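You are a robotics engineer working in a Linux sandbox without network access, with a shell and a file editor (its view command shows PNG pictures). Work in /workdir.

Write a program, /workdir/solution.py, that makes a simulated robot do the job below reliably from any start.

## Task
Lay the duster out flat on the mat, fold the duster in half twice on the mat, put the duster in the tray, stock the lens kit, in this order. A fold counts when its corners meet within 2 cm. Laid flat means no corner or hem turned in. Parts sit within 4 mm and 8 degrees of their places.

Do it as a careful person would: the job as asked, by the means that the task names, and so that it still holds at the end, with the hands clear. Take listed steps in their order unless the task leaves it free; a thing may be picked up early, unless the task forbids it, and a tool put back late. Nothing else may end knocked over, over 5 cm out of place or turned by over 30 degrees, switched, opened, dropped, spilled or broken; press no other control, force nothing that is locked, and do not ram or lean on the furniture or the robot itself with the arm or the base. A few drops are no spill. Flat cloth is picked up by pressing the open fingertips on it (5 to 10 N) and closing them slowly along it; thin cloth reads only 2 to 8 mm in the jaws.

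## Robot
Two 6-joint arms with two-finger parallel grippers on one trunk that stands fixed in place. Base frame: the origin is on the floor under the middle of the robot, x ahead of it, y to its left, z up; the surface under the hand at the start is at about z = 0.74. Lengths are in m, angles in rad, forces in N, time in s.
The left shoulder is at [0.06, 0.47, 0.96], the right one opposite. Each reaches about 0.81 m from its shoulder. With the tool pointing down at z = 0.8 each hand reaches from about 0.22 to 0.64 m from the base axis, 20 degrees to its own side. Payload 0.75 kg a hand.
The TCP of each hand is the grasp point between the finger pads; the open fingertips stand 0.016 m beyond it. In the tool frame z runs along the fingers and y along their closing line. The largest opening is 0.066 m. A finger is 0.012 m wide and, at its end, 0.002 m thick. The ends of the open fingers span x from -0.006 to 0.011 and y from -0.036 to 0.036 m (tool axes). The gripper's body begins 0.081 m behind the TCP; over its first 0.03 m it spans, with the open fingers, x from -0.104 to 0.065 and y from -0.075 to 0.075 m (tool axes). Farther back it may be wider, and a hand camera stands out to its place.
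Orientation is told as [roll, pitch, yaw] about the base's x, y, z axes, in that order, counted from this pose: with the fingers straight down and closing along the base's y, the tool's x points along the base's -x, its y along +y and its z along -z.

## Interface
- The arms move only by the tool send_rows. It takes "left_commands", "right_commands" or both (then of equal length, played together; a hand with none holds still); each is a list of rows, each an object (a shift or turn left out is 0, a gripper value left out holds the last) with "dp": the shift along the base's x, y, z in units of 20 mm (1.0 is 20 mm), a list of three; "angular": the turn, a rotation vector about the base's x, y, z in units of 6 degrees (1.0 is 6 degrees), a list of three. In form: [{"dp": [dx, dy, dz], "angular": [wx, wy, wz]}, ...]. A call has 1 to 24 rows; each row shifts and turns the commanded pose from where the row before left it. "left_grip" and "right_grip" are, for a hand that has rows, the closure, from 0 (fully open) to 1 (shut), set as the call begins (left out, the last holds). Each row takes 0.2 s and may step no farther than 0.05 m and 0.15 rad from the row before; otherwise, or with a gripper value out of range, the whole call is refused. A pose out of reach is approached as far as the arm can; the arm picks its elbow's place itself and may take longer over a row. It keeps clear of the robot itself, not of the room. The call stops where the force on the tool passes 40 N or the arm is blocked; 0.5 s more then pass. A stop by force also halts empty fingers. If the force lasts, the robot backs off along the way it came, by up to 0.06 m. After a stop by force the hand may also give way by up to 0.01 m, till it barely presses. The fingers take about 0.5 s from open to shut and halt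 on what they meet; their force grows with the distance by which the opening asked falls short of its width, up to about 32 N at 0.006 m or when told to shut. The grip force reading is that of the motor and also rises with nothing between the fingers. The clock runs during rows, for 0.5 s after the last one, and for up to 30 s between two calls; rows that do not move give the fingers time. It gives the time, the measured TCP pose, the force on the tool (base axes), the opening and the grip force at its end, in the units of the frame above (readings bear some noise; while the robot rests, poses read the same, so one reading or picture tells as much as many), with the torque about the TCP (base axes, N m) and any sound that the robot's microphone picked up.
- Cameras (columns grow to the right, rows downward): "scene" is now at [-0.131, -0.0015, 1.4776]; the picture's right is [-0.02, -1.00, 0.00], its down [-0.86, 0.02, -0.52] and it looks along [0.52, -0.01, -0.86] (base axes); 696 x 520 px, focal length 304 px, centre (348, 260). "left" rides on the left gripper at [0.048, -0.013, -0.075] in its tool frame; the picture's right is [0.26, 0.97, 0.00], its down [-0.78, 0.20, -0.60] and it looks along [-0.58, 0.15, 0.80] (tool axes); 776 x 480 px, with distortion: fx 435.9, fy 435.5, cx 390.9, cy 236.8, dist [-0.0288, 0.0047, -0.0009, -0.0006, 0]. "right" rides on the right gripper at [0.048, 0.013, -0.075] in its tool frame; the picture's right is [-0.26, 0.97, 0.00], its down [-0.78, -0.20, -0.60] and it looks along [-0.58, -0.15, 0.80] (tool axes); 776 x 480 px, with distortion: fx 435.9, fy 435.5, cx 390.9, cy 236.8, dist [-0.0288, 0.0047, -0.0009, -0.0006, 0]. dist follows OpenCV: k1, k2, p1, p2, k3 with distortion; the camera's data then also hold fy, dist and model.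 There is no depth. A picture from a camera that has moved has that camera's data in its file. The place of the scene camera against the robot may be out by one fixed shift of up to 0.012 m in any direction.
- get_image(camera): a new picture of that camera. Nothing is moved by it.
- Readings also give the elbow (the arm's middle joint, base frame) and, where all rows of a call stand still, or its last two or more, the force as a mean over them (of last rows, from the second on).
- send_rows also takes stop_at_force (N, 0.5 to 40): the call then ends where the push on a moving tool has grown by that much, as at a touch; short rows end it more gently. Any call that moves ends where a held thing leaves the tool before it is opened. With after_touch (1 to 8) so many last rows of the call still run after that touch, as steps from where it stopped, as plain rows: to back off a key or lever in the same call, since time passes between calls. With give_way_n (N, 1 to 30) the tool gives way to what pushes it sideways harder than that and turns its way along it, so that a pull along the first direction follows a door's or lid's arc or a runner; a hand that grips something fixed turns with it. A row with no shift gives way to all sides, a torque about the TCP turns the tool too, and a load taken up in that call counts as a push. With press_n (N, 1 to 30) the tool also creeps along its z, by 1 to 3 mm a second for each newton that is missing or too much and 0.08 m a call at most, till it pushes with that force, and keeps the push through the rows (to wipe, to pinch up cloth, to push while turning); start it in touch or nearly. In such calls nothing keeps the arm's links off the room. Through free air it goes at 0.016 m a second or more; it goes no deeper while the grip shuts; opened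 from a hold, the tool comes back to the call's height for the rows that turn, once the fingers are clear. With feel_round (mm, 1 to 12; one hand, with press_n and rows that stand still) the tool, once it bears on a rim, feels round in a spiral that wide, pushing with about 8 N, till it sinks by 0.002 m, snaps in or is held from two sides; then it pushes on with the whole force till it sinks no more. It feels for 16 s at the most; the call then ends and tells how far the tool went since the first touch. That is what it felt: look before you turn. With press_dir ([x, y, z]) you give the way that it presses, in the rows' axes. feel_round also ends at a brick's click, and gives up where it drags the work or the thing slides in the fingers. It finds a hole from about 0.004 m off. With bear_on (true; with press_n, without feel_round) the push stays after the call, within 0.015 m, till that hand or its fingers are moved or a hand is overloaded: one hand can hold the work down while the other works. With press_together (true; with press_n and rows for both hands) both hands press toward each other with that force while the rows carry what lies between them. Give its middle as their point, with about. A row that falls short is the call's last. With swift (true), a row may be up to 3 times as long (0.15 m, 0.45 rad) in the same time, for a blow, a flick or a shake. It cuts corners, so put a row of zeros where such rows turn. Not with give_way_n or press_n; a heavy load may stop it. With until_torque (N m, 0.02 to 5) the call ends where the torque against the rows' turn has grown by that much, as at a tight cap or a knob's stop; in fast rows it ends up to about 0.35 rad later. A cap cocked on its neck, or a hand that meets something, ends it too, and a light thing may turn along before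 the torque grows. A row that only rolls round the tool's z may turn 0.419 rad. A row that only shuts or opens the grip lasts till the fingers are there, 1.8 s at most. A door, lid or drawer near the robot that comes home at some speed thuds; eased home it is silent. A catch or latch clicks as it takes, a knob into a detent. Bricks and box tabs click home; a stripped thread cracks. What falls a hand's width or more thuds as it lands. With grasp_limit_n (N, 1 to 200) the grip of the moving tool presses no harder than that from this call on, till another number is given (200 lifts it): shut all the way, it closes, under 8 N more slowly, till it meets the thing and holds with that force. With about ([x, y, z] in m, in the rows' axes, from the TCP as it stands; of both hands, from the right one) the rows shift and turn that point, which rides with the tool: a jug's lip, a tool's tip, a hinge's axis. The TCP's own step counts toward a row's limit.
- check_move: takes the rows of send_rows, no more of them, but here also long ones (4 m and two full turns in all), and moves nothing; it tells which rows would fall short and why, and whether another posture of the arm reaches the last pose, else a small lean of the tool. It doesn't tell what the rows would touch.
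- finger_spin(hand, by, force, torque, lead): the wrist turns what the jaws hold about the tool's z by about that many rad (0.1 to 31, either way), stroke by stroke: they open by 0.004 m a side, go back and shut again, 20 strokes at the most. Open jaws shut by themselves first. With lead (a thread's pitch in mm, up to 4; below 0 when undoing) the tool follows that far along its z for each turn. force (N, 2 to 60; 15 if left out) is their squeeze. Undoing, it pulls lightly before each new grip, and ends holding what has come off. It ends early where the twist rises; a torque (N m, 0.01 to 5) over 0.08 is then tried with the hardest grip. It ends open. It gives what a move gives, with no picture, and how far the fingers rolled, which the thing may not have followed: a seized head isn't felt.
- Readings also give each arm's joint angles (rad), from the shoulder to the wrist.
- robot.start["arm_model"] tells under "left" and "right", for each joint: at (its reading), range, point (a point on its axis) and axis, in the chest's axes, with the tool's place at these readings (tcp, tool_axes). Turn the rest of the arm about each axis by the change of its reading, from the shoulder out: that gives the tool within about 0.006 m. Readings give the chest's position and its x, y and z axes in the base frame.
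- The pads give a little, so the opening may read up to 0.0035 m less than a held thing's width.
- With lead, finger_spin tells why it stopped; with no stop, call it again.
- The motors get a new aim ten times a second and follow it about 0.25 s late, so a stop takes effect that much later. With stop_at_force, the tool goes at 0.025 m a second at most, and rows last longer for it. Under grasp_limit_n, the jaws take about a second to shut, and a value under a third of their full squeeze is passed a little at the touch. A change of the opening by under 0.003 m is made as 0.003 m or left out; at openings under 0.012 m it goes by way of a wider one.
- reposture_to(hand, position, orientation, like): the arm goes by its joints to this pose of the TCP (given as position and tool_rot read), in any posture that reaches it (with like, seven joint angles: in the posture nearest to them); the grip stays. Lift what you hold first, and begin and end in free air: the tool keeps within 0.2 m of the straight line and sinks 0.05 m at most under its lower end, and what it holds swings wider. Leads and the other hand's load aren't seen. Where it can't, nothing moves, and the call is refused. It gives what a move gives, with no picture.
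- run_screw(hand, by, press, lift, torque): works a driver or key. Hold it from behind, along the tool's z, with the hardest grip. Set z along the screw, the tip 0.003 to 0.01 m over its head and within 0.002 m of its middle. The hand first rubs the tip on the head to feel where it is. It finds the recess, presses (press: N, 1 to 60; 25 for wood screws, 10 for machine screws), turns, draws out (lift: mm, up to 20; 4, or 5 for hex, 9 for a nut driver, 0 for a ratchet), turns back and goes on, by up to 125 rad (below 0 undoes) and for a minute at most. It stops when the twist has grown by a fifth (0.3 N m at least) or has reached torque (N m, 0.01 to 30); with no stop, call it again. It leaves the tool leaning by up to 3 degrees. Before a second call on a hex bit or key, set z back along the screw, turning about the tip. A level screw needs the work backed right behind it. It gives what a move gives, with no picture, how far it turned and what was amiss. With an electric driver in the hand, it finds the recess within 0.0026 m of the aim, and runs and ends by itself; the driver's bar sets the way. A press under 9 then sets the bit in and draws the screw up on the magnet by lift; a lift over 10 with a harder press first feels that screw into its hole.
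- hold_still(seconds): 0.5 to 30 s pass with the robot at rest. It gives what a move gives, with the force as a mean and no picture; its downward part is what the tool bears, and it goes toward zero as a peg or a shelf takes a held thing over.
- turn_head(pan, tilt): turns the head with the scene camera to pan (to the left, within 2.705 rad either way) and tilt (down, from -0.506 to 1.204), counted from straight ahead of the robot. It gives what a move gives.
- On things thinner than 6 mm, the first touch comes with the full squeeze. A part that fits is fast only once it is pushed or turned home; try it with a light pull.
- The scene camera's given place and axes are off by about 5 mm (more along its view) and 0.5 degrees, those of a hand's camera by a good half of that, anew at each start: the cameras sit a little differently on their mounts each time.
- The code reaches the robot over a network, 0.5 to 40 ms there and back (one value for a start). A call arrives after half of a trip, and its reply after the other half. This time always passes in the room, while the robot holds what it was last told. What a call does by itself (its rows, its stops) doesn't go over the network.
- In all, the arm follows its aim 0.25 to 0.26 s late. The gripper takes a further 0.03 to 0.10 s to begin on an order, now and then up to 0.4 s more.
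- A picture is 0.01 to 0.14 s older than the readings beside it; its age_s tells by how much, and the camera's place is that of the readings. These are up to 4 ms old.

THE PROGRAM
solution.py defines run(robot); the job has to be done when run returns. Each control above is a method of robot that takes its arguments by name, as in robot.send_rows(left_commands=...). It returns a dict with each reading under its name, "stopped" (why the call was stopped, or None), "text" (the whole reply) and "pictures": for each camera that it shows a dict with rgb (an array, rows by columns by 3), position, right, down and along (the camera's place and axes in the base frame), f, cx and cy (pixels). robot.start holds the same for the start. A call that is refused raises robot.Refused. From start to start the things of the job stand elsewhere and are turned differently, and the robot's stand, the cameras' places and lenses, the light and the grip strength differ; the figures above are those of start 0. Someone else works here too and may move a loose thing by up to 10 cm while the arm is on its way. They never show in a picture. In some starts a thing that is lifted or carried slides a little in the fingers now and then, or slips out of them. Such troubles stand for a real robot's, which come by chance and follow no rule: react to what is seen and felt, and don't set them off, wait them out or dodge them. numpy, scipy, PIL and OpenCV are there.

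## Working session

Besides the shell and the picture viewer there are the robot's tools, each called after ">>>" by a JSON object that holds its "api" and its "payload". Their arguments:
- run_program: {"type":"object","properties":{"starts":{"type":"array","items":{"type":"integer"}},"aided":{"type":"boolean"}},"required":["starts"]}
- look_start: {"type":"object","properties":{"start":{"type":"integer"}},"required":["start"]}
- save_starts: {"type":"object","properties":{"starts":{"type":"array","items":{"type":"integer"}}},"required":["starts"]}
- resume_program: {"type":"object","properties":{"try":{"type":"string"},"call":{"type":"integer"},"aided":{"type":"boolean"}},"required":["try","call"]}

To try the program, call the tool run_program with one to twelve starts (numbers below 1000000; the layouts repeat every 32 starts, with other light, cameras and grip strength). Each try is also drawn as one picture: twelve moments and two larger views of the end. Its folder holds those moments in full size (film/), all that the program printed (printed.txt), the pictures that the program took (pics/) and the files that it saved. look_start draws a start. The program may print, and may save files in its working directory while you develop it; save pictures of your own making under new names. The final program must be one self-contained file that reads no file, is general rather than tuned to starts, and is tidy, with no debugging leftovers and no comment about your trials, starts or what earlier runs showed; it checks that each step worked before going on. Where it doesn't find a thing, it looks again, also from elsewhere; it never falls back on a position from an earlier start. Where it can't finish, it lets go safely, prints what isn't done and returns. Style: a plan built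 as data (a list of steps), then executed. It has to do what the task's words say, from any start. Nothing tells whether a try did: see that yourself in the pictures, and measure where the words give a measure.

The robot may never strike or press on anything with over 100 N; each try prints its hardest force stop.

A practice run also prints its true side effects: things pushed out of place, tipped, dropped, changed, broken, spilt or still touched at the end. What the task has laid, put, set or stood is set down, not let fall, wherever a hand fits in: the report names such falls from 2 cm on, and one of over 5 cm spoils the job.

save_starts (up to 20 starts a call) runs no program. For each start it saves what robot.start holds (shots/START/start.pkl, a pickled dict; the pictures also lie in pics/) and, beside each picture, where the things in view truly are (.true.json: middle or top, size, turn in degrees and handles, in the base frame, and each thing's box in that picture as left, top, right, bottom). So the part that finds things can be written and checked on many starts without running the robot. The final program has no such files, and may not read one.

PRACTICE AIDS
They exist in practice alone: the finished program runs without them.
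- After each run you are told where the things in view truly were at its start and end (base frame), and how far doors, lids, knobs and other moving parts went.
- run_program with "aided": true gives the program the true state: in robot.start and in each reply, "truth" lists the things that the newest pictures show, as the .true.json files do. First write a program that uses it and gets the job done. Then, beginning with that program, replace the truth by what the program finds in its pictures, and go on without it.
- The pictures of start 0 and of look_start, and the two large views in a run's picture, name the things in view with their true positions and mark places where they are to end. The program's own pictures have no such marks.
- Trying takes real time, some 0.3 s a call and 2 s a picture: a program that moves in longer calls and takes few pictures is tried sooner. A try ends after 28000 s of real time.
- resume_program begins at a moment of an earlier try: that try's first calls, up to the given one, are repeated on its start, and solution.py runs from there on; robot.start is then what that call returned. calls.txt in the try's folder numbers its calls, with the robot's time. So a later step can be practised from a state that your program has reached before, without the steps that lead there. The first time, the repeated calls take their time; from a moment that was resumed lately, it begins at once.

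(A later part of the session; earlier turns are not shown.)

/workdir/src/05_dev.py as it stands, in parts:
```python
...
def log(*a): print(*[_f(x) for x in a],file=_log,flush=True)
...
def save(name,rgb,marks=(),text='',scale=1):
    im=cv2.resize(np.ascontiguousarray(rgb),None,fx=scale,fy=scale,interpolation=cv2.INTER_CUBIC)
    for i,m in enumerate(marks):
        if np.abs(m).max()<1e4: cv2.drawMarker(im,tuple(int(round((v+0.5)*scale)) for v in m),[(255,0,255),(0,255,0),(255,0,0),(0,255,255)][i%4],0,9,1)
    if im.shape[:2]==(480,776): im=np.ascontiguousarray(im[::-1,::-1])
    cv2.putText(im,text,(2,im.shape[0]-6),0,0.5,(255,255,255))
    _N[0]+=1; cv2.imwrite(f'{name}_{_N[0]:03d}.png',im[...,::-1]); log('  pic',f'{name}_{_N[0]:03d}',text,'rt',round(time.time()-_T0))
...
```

View /workdir/pics/a.png

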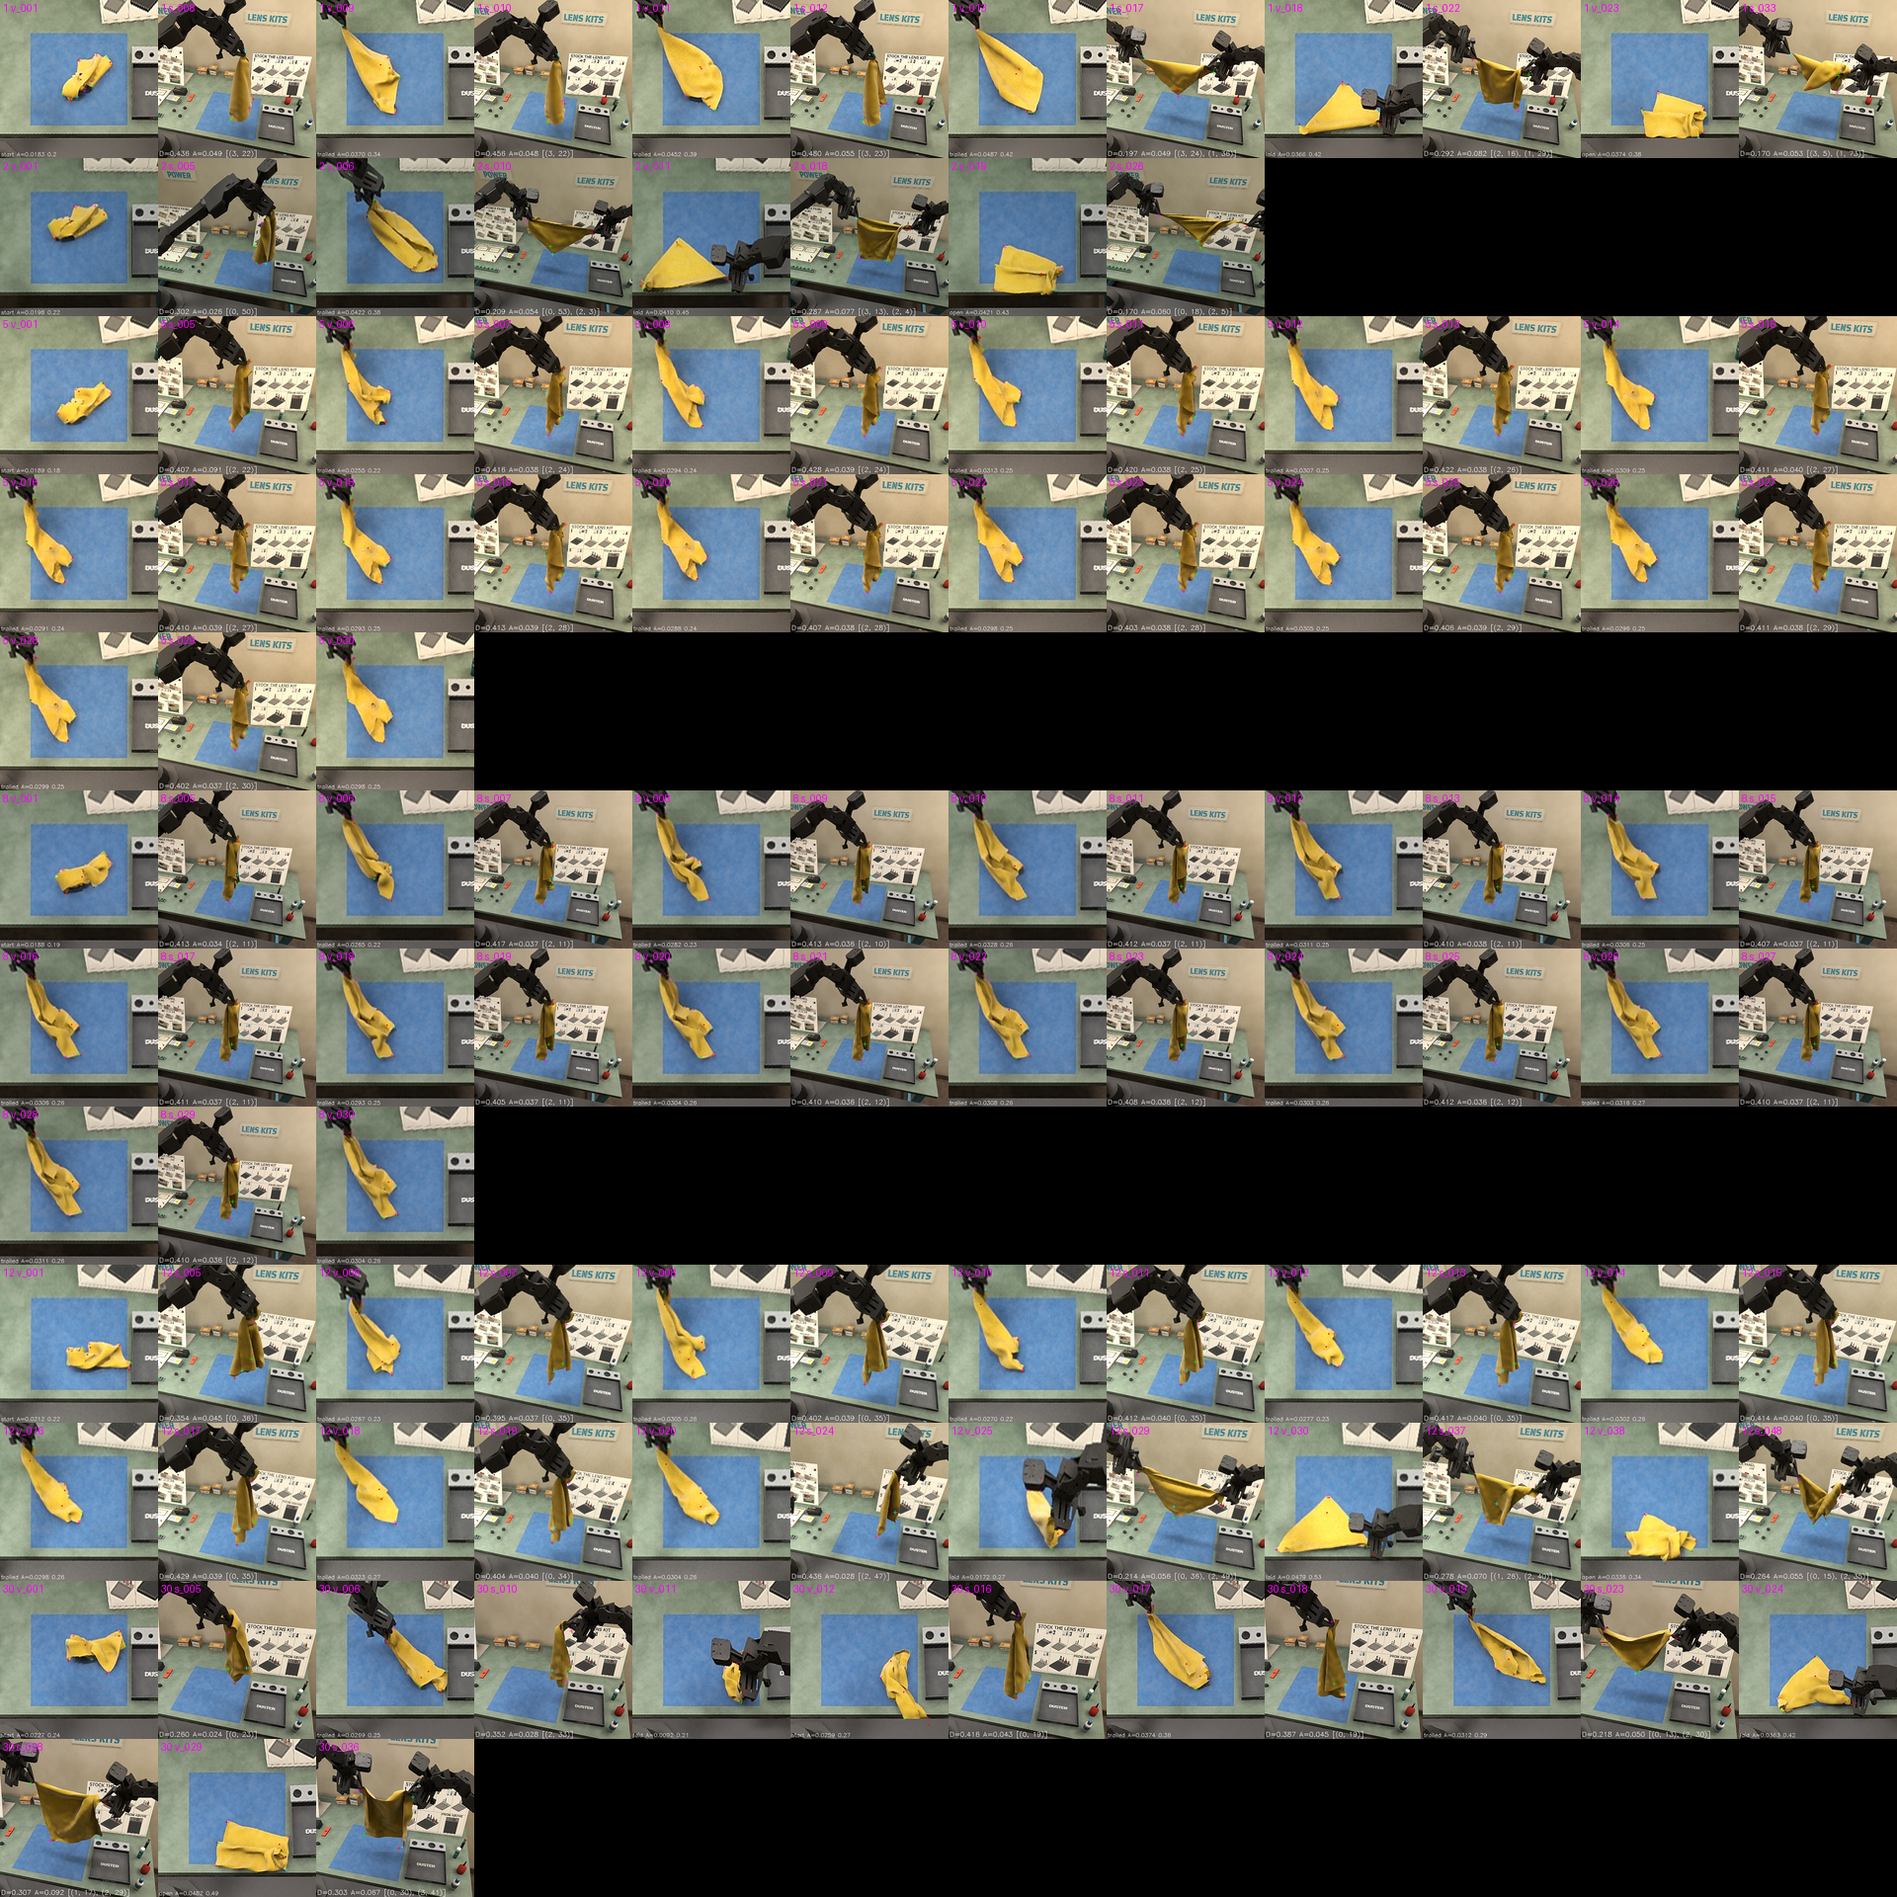

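```bash
cd /workdir; grep -h 'stopped' runs/021_start12/log.txt | grep -v 'changed by' | cut -c1-230; python3 - <<'EOF'
import re,glob
from PIL import Image
out=[]
for s in (1,2,12):
    L=open(f'runs/021_start{s}/log.txt').read().split('\n')
    for i,l in enumerate(L):
        if l.startswith('PINCH') and float(l.split('] ')[1].split()[0])<0.0005:
            h=l.split()[1][0]
            pics=[m.split()[1] for m in L[:i] if m.startswith('  pic h_') and m.split()[2]==h][-2:]
            out.append([f'runs/021_start{s}/{p}.png' for p in pics])
            j=max(k for k in range(i) if L[k].startswith('level'))
            print(s,L[j][:150]); print([re.search(r'l \[.*?\] \[.*?\] F\[.*?\]',m).group(0) for m in L[j-1:i] if m.startswith('  > ')][:2])
W=Image.new('RGB',(320*len(out),486))
for x,ps in enumerate(out):
    for y,p in enumerate(ps): W.paste(Image.open(p).resize((320,243)),(320*x,243*y))
W.save('pics/a.png')
EOF
```

```text
  > 187 274.9 l [0.4, 0.208, 0.768] [-116, 0, 0] F[1.0, -0.5, -0.6] w0.0396/0.0 r [0.294, 0.008, 0.76] [62, -1, -2] F[0.7, 2.2, 4.2] w0.0398/0.1 stopped in row 1 (right hand): the force on the tool passed its limit at 40 N (the re
  > 207 295.7 l [0.388, 0.205, 0.757] [-118, -1, 1] F[0.4, 1.7, 3.7] w0.0476/0.1 stopped in row 1 (left hand): the force on the tool passed its limit at 40 N (the readings are from  
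1 level {'left': 0.0217} {'left': [0.1956, 0.743]}
['l [0.528, 0.182, 0.759] [43, 0, 0] F[-0.8, 1.9, 9.1]', 'l [0.529, 0.181, 0.759] [43, 0, 0] F[0.4, -0.2, 8.0]']
1 level {'left': 1.3356, 'right': 3.0} {'left': [1.6885, 0.7418], 'right': [2.8012, 0.7457]}
['l [0.383, 0.203, 0.758] [-129, 2, -1] F[4.1, 19.3, 11.1]', 'l [0.388, 0.199, 0.758] [-129, 2, -1] F[9.7, 15.1, 8.3]']
2 level {'left': 0.0506} {'left': [0.1734, 0.7416]}
['l [0.499, 0.221, 0.758] [5, 0, 0] F[0.3, 0.0, 7.9]', 'l [0.501, 0.221, 0.758] [5, 0, 0] F[-1.0, 1.7, 7.9]']
12 level {'left': 0.0114} {'left': [0.0507, 0.7409]}
['l [0.479, 0.203, 0.757] [4, 0, 0] F[0.6, 0.6, 8.6]', 'l [0.479, 0.203, 0.757] [4, 1, 0] F[-1.8, 0.3, 7.8]']
12 level {'left': 3.0, 'right': -0.524} {'left': [2.7319, 0.7473], 'right': [-0.4811, 0.7436]}
['l [0.4, 0.21, 0.763] [-115, 2, -1] F[0.9, 8.7, 8.1]', 'l [0.399, 0.211, 0.763] [-116, 2, -1] F[-0.9, 11.4, 9.3]']
```

View /workdir/pics/a.png

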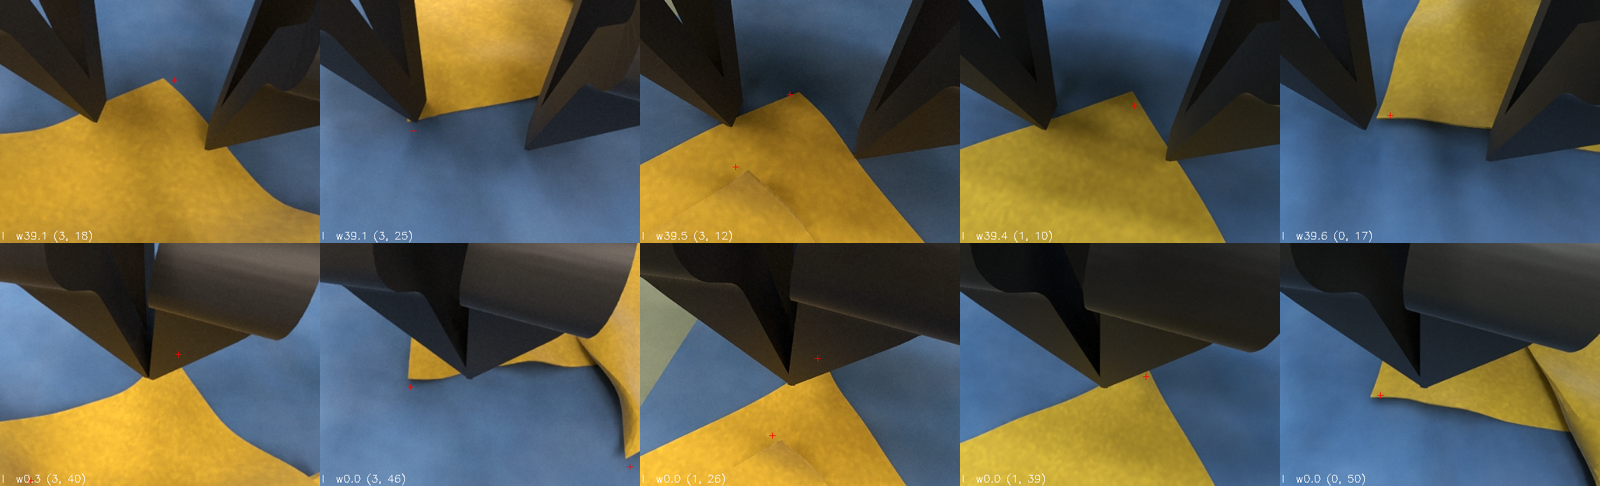

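```bash
cd /workdir && ls src dev && cat build.sh && cat src/05_dev.py src/10_geometry.py src/20_pictures.py
```

```text
dev:
c.py
cal.py
e1.py
e2.py
e3.py
e4.py
e5.py
e6.py
e7.py
e8.py
grid.py
job1.py
lib0.py
lib1.py
lib2.py
lib3.py
m.py
mont.py
vis1.py
x1.py
x2.py
x3.py
x4.py
x5.py
xl.py

src:
05_dev.py
10_geometry.py
20_pictures.py
30_arms.py
40_pinch.py
50_spread.py
#!/bin/bash
# usage: build.sh [extra files] : development build
cd /workdir; cat src/05_dev.py src/[1-9]*.py "$@" > solution.py; echo; echo 'run = dev(run)' >> solution.py; python3 -m py_compile solution.py && echo built
import time, pickle, traceback
import numpy as np, cv2
_T0=time.time(); _log=open('log.txt','w'); _N=[0]; TRUTH={}; _calls=[0]
def _f(x):
    if isinstance(x,np.ndarray): return np.round(x,3).tolist()
    if isinstance(x,(float,np.floating)): return round(float(x),4)
    if isinstance(x,(list,tuple)): return [_f(y) for y in x]
    if isinstance(x,dict): return {k:_f(y) for k,y in x.items()}
    return x
def log(*a): print(*[_f(x) for x in a],file=_log,flush=True)
def show(rig,hands):
    L=rig.state
    log('  >',_calls[0],L['time'],*[f"{h[0]} {_f(rig.pose(h)[:3])} {rig.pose(h)[3:].round().astype(int).tolist()} F{L[h+'_contact_force']} w{L[h+'_width']}/{L[h+'_grip_force']}" for h in hands],(L['stopped'] or '')[:100],'SHORT '+L['text'][L['text'].find('short by')-90:][:160].replace('\n',' ') if 'short by' in L['text'] else '')
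def save(name,rgb,marks=(),text='',scale=1):
    im=cv2.resize(np.ascontiguousarray(rgb),None,fx=scale,fy=scale,interpolation=cv2.INTER_CUBIC)
    for i,m in enumerate(marks):
        if np.abs(m).max()<1e4: cv2.drawMarker(im,tuple(int(round((v+0.5)*scale)) for v in m),[(255,0,255),(0,255,0),(255,0,0),(0,255,255)][i%4],0,9,1)
    if im.shape[:2]==(480,776): im=np.ascontiguousarray(im[::-1,::-1])
    cv2.putText(im,text,(2,im.shape[0]-6),0,0.5,(255,255,255))
    _N[0]+=1; cv2.imwrite(f'{name}_{_N[0]:03d}.png',im[...,::-1]); log('  pic',f'{name}_{_N[0]:03d}',text,'rt',round(time.time()-_T0))
def dump(name,obj): pickle.dump(obj,open(f'{name}_{_N[0]:03d}.pkl','wb'))
class Spy:
    def __init__(s,r): s._r=r; s.start=r.start; s.Refused=r.Refused; s._t(r.start)
    def _t(s,o):
        for t in o.get('truth') or []: TRUTH[t['name']+('2' if t['name']=='tray' and 'top' in t else '')]=t
    def __getattr__(s,k):
        def f(**kw):
            _calls[0]+=1; o=getattr(s._r,k)(**kw); s._t(o); return o
        return f
def dev(fn):
    def run(robot):
        try: fn(Spy(robot))
        except Exception: log(traceback.format_exc()); print('EXC')
    return run
def own(): return np.array(TRUTH['duster']['own_corners']) if 'duster' in TRUTH else np.zeros((0,3))
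def off_corner(p):
    c=own()
    if not len(c): return None
    d=np.linalg.norm(c[:,:len(p)]-p,axis=1); return (int(d.argmin()),round(d.min()*1000))
def hp(rig,h,text=''):
    v=rig.look(h); p,a=rig.tool(h); w=rig.width(h)/2; im=v.rgb.copy()
    for c in own(): cv2.drawMarker(im,tuple(int(x) for x in np.clip(v.project(c),-999,999)),(255,0,0),0,9,1)
    save('h',np.ascontiguousarray(im[::-1,::-1][130:480,160:620]),text=f"{h[0]} {text} w{rig.width(h)*1000:.1f} {off_corner(rig.tips(h))}")
def vp(view,chart,text,marks=()):
    im=chart.rgb.copy(); t=TRUTH.get('duster')
    for i,c in enumerate(own()): cv2.circle(im,tuple(int(round(x)) for x in chart.pixels(view.on_plane(view.project(c)))),2,(255,0,0),-1)
    log('TOP',text,t and (t['own_corners'],t['lies_open'],t['top_z']))
    save('v',im,[chart.pixels(m) for m in marks],f"{text} {t and t['lies_open']}")
"""Spread the duster, fold it twice, lay it in the tray and stock the lens kit.

Lengths are in metres, angles in degrees, places in the base frame.  A hand's
pose is (x, y, z, yaw, lean_x, lean_y): the jaws close at right angles to the
heading yaw, and the fingers lean from straight down towards (lean_x, lean_y).
"""
from dataclasses import dataclass
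from itertools import permutations

import cv2
import numpy as np
from numpy.linalg import norm
from scipy.ndimage import gaussian_filter1d, minimum_filter1d
from scipy.optimize import least_squares
from scipy.spatial.transform import Rotation

HANDS = ("left", "right")
SIDE_OF = {"left": 1, "right": -1}
SHOULDER = {"left": np.array([0.06, 0.47, 0.96]), "right": np.array([0.06, -0.47, 0.96])}
UPPER_ARM, FOREARM, WRIST_TO_TCP = 0.3059, 0.3, 0.2
FINGERTIP, FULL_OPENING = 0.016, 0.066
PARKED = {"left": (0.25, 0.45, 1.05, -10, 10, 0), "right": (0.25, -0.33, 1.05, 30, 9, 5)}
POSE_SCALE = np.array([1, 1, 1, 0.002, 0.002, 0.002])
UP = np.array([0.0, 0.0, 1.0])
FINGERS_DOWN = np.diag([-1.0, 1.0, -1.0])

TABLE = 0.741
MAT_HALF = np.array([0.19, 0.20])
SIDE = 0.316


class Failed(Exception):
    """A step could not be done."""


# ---------------------------------------------------------------- geometry

def unit(v):
    return np.asarray(v, float) / norm(v)


def heading(v):
    return np.degrees(np.arctan2(v[1], v[0]))


def towards(angle):
    return np.array([np.cos(np.radians(angle)), np.sin(np.radians(angle))])


def wrap(angle):
    return (angle + 180) % 360 - 180


def at(p, z):
    return np.array([p[0], p[1], z], float)


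def bearing(hand, p):
    return heading(np.asarray(p)[:2] - SHOULDER[hand][:2])


def turn(rotvec):
    return Rotation.from_rotvec(rotvec).as_matrix()


def turn_between(a, b):
    return Rotation.from_matrix(b @ a.T).as_rotvec()


def leaning(lean_x, lean_y):
    return turn(np.radians([lean_y, -lean_x, 0]))


def tool_axes(yaw, lean_x, lean_y):
    return leaning(lean_x, lean_y) @ turn(UP * np.radians(yaw)) @ FINGERS_DOWN


def tips_at(p, z, yaw, tilt=0, lean=None):
    """The pose with the fingertips over p at height z, tilted towards the heading lean (or yaw)."""
    wrist = np.r_[yaw, tilt * towards(yaw if lean is None else lean)]
    axes = tool_axes(*wrist)
    edge = [np.interp(-axes[2, 0], [-0.15, 0.15], [-0.004, 0.007]), 0, FINGERTIP]
    return np.r_[at(p, z) - axes @ edge, wrist]


def posture(hand, p, axes):
    """Joint angles (rad) for a pose, and the tool's twist per radian of each joint."""
    shoulder, along = SHOULDER[hand], axes[:, 2]
    wrist = p - WRIST_TO_TCP * along
    span = wrist - shoulder
    length = np.clip(norm(span), 0.05, UPPER_ARM + FOREARM - 1e-4)
    outward = unit(at(span, 0))
    sideways = np.cross(UP, outward)
    lean = np.arctan2(span @ outward, span[2]) - np.arccos(
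        (UPPER_ARM ** 2 + length ** 2 - FOREARM ** 2) / (2 * UPPER_ARM * length))
    bend = np.arccos((length ** 2 - UPPER_ARM ** 2 - FOREARM ** 2) / (2 * UPPER_ARM * FOREARM))
    elbow = shoulder + UPPER_ARM * (outward * np.sin(lean) + UP * np.cos(lean))
    forearm = outward * np.sin(lean + bend) + UP * np.cos(lean + bend)
    hinge = unit(np.cross(forearm, along) + 1e-9)
    angles = np.array([
        np.arctan2(span[1], span[0]), lean, bend,
        np.arctan2(sideways @ along, np.cross(sideways, forearm) @ along),
        np.arccos(np.clip(forearm @ along, -1, 1)),
        np.arctan2(np.cross(hinge, axes[:, 1]) @ along, hinge @ axes[:, 1])])
    about = np.array([UP, sideways, sideways, forearm, hinge, along])
    levers = p - np.array([shoulder, shoulder, elbow, wrist, wrist, wrist])
    return angles, np.c_[about, np.cross(about, levers)].T


def reachable(hand, pose, least_bend=0.4):
    """Whether a pose keeps clear of joint limits, full stretch and a straight wrist."""
    angles, _ = posture(hand, np.asarray(pose[:3], float), tool_axes(*pose[3:]))
    return bool(np.all(angles > [-1.7, -1.5, least_bend, -1.5, 0.22, -2.85])
                and np.all(angles < [1.7, 1.37, 2.45, 1.5, 2.05, 2.85]))


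def within_reach(hand, pose):
    """The pose with the least added lean at which it is reachable; high up, with room to spare."""
    outward = np.r_[0, 0, 0, 0, towards(bearing(hand, pose))]
    for least_bend in (np.interp(pose[2], [0.83, 0.95], [0.4, 0.75]), 0.55, 0.4, 0.25):
        for extra in sorted(range(-40, 82, 2), key=abs):
            if reachable(hand, pose + extra * outward, least_bend):
                return pose + extra * outward
    return pose


# ---------------------------------------------------------------- pictures

@dataclass
class View:
    """A picture with its camera; the columns of axes are right, down and along."""
    rgb: np.ndarray
    position: np.ndarray
    axes: np.ndarray
    lens: np.ndarray
    distortion: np.ndarray

    @classmethod
    def of(cls, picture):
        lens = [[picture["f"], 0, picture["cx"] - 0.5],
                [0, picture.get("fy", picture["f"]), picture["cy"] - 0.5], [0, 0, 1]]
        return cls(np.ascontiguousarray(picture["rgb"]), np.array(picture["position"], float),
                   np.column_stack([picture["right"], picture["down"], picture["along"]]),
                   np.array(lens, float), np.array(picture.get("dist", np.zeros(5)), float))

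    def moved(self, twist, pivot):
        rotation = turn(twist[:3])
        return View(self.rgb, pivot + twist[3:] + rotation @ (self.position - pivot),
                    rotation @ self.axes, self.lens, self.distortion)

    def project(self, points):
        local = (np.asarray(points, float) - self.position) @ self.axes
        depth = np.maximum(local[..., 2], 1e-4)
        x, y = local[..., 0] / depth, local[..., 1] / depth
        k1, k2, p1, p2, k3 = self.distortion
        r2 = np.minimum(x * x + y * y, 3)
        gain = 1 + r2 * (k1 + r2 * (k2 + r2 * k3))
        x, y = (x * gain + 2 * p1 * x * y + p2 * (r2 + 2 * x * x),
                y * gain + 2 * p2 * x * y + p1 * (r2 + 2 * y * y))
        return np.stack([x, y], -1) * self.lens.diagonal()[:2] + self.lens[:2, 2]

    def rays(self, pixels):
        pixels = np.asarray(pixels, float)
        flat = cv2.undistortPoints(pixels.reshape(-1, 1, 2), self.lens, self.distortion)
        return flat.reshape(pixels.shape) @ self.axes[:, :2].T + self.axes[:, 2]

    def on_plane(self, pixels, z=TABLE):
        rays = self.rays(pixels)
        return self.position + rays * (z - self.position[2]) / rays[..., 2:]

    def from_above(self, centre, half, cell, z=TABLE):
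        """The plane at height z round centre, as a map with +x up and +y to the left."""
        steps = half - (np.arange(round(2 * half / cell)) + 0.5) * cell
        grid = np.stack(np.broadcast_arrays(centre[0] + steps[:, None], centre[1] + steps, z), -1)
        pixels = np.clip(self.project(grid), -1e4, 1e4).astype(np.float32)
        return Map(cv2.remap(self.rgb, pixels[..., 0], pixels[..., 1], cv2.INTER_CUBIC),
                   np.asarray(centre[:2]) + half - cell / 2, cell)


@dataclass
class Map:
    rgb: np.ndarray
    origin: np.ndarray
    cell: float

    def places(self, pixels):
        return self.origin - np.asarray(pixels)[..., ::-1] * self.cell

    def pixels(self, places):
        return ((self.origin - np.asarray(places)[..., :2]) / self.cell)[..., ::-1]


def channels(rgb):
    return cv2.split(cv2.GaussianBlur(rgb, (0, 0), 0.8).astype(np.float32) + 1)


def grown(mask, size):
    return cv2.dilate(mask.astype(np.uint8), np.ones((size, size))) > 0


def opened(mask, size):
    return cv2.morphologyEx(mask.astype(np.uint8), cv2.MORPH_OPEN, np.ones((size, size))) > 0


def largest(mask):
    count, labels, stats, _ = cv2.connectedComponentsWithStats(mask.astype(np.uint8))
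    return labels == 1 + np.argmax(stats[1:, 4]) if count > 1 else mask


def pixels_of(mask):
    return np.argwhere(mask)[:, ::-1].astype(float)


def sample(mask, pixels):
    """The mask's values at these pixels; False outside the picture."""
    columns, rows = np.moveaxis(np.clip(np.round(pixels), -1, mask.shape[::-1]).astype(int) + 1, -1, 0)
    return np.pad(mask, 1)[rows, columns]


def duster_mask(rgb):
    r, g, b = channels(rgb)
    return (r - b > 0.30 * r) & (r > g) & (g > 0.62 * r) & (g - b > 0.2 * r) & (r > 50)


@dataclass
class Tip:
    """A convex corner of the cloth's outline."""
    point: np.ndarray
    outward: np.ndarray
    angle: float


def outline_of(chart, mask, spacing=0.002):
    """The mask's outer border as evenly spaced places."""
    contours, _ = cv2.findContours(mask.astype(np.uint8), cv2.RETR_EXTERNAL, cv2.CHAIN_APPROX_NONE)
    border = chart.places(max(contours, key=len)[:, 0])
    border = gaussian_filter1d(border, 1.5, axis=0, mode="wrap")
    border = np.vstack([border, border[:1]])
    along = np.r_[0, np.cumsum(norm(np.diff(border, axis=0), axis=1))]
    even = np.arange(0, along[-1], spacing)
    return np.column_stack([np.interp(even, along, coordinate) for coordinate in border.T])


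def tips_of(outline, arm=13, bluntest=140):
    """The corners of an outline, each measured between the points arm steps before and after it."""
    before, after = np.roll(outline, arm, 0) - outline, np.roll(outline, -arm, 0) - outline
    sense = np.sign(cv2.contourArea(outline.astype(np.float32), oriented=True))
    angles = sense * (heading(before.T) - heading(after.T)) % 360
    sharpest = minimum_filter1d(angles, arm + 1, mode="wrap")
    return [Tip(outline[i], -unit(unit(before[i]) + unit(after[i])), angles[i])
            for i in np.flatnonzero((angles == sharpest) & (angles < bluntest))]


def mat_mask(rgb):
    r, g, b = channels(rgb)
    return largest(opened((b > 1.08 * g) & (b > 1.3 * r) & (b > 50), 3))


def mat_border(rgb):
    """Pixels where the mat meets the bare table."""
    r, g, b = channels(rgb)
    mat = mat_mask(rgb)
    bare = opened((g > 1.03 * b) & (g > 0.97 * r) & (g > 60), 5)
    border = mat & grown(~mat, 3) & grown(bare, 9) & ~grown(duster_mask(rgb), 17)
    pixels = pixels_of(border)
    return pixels[::max(1, len(pixels) // 150)]


def off_border(view, pixels, mat):
    """How far, in pixels, seen points are from the mat's outline."""
    points = view.on_plane(pixels)
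    gap = np.max(np.abs(points[:, :2] - mat) - MAT_HALF, axis=1)
    sight = points - view.position
    return gap * view.lens[0, 0] * -sight[:, 2] / np.sum(sight ** 2, axis=1)
```

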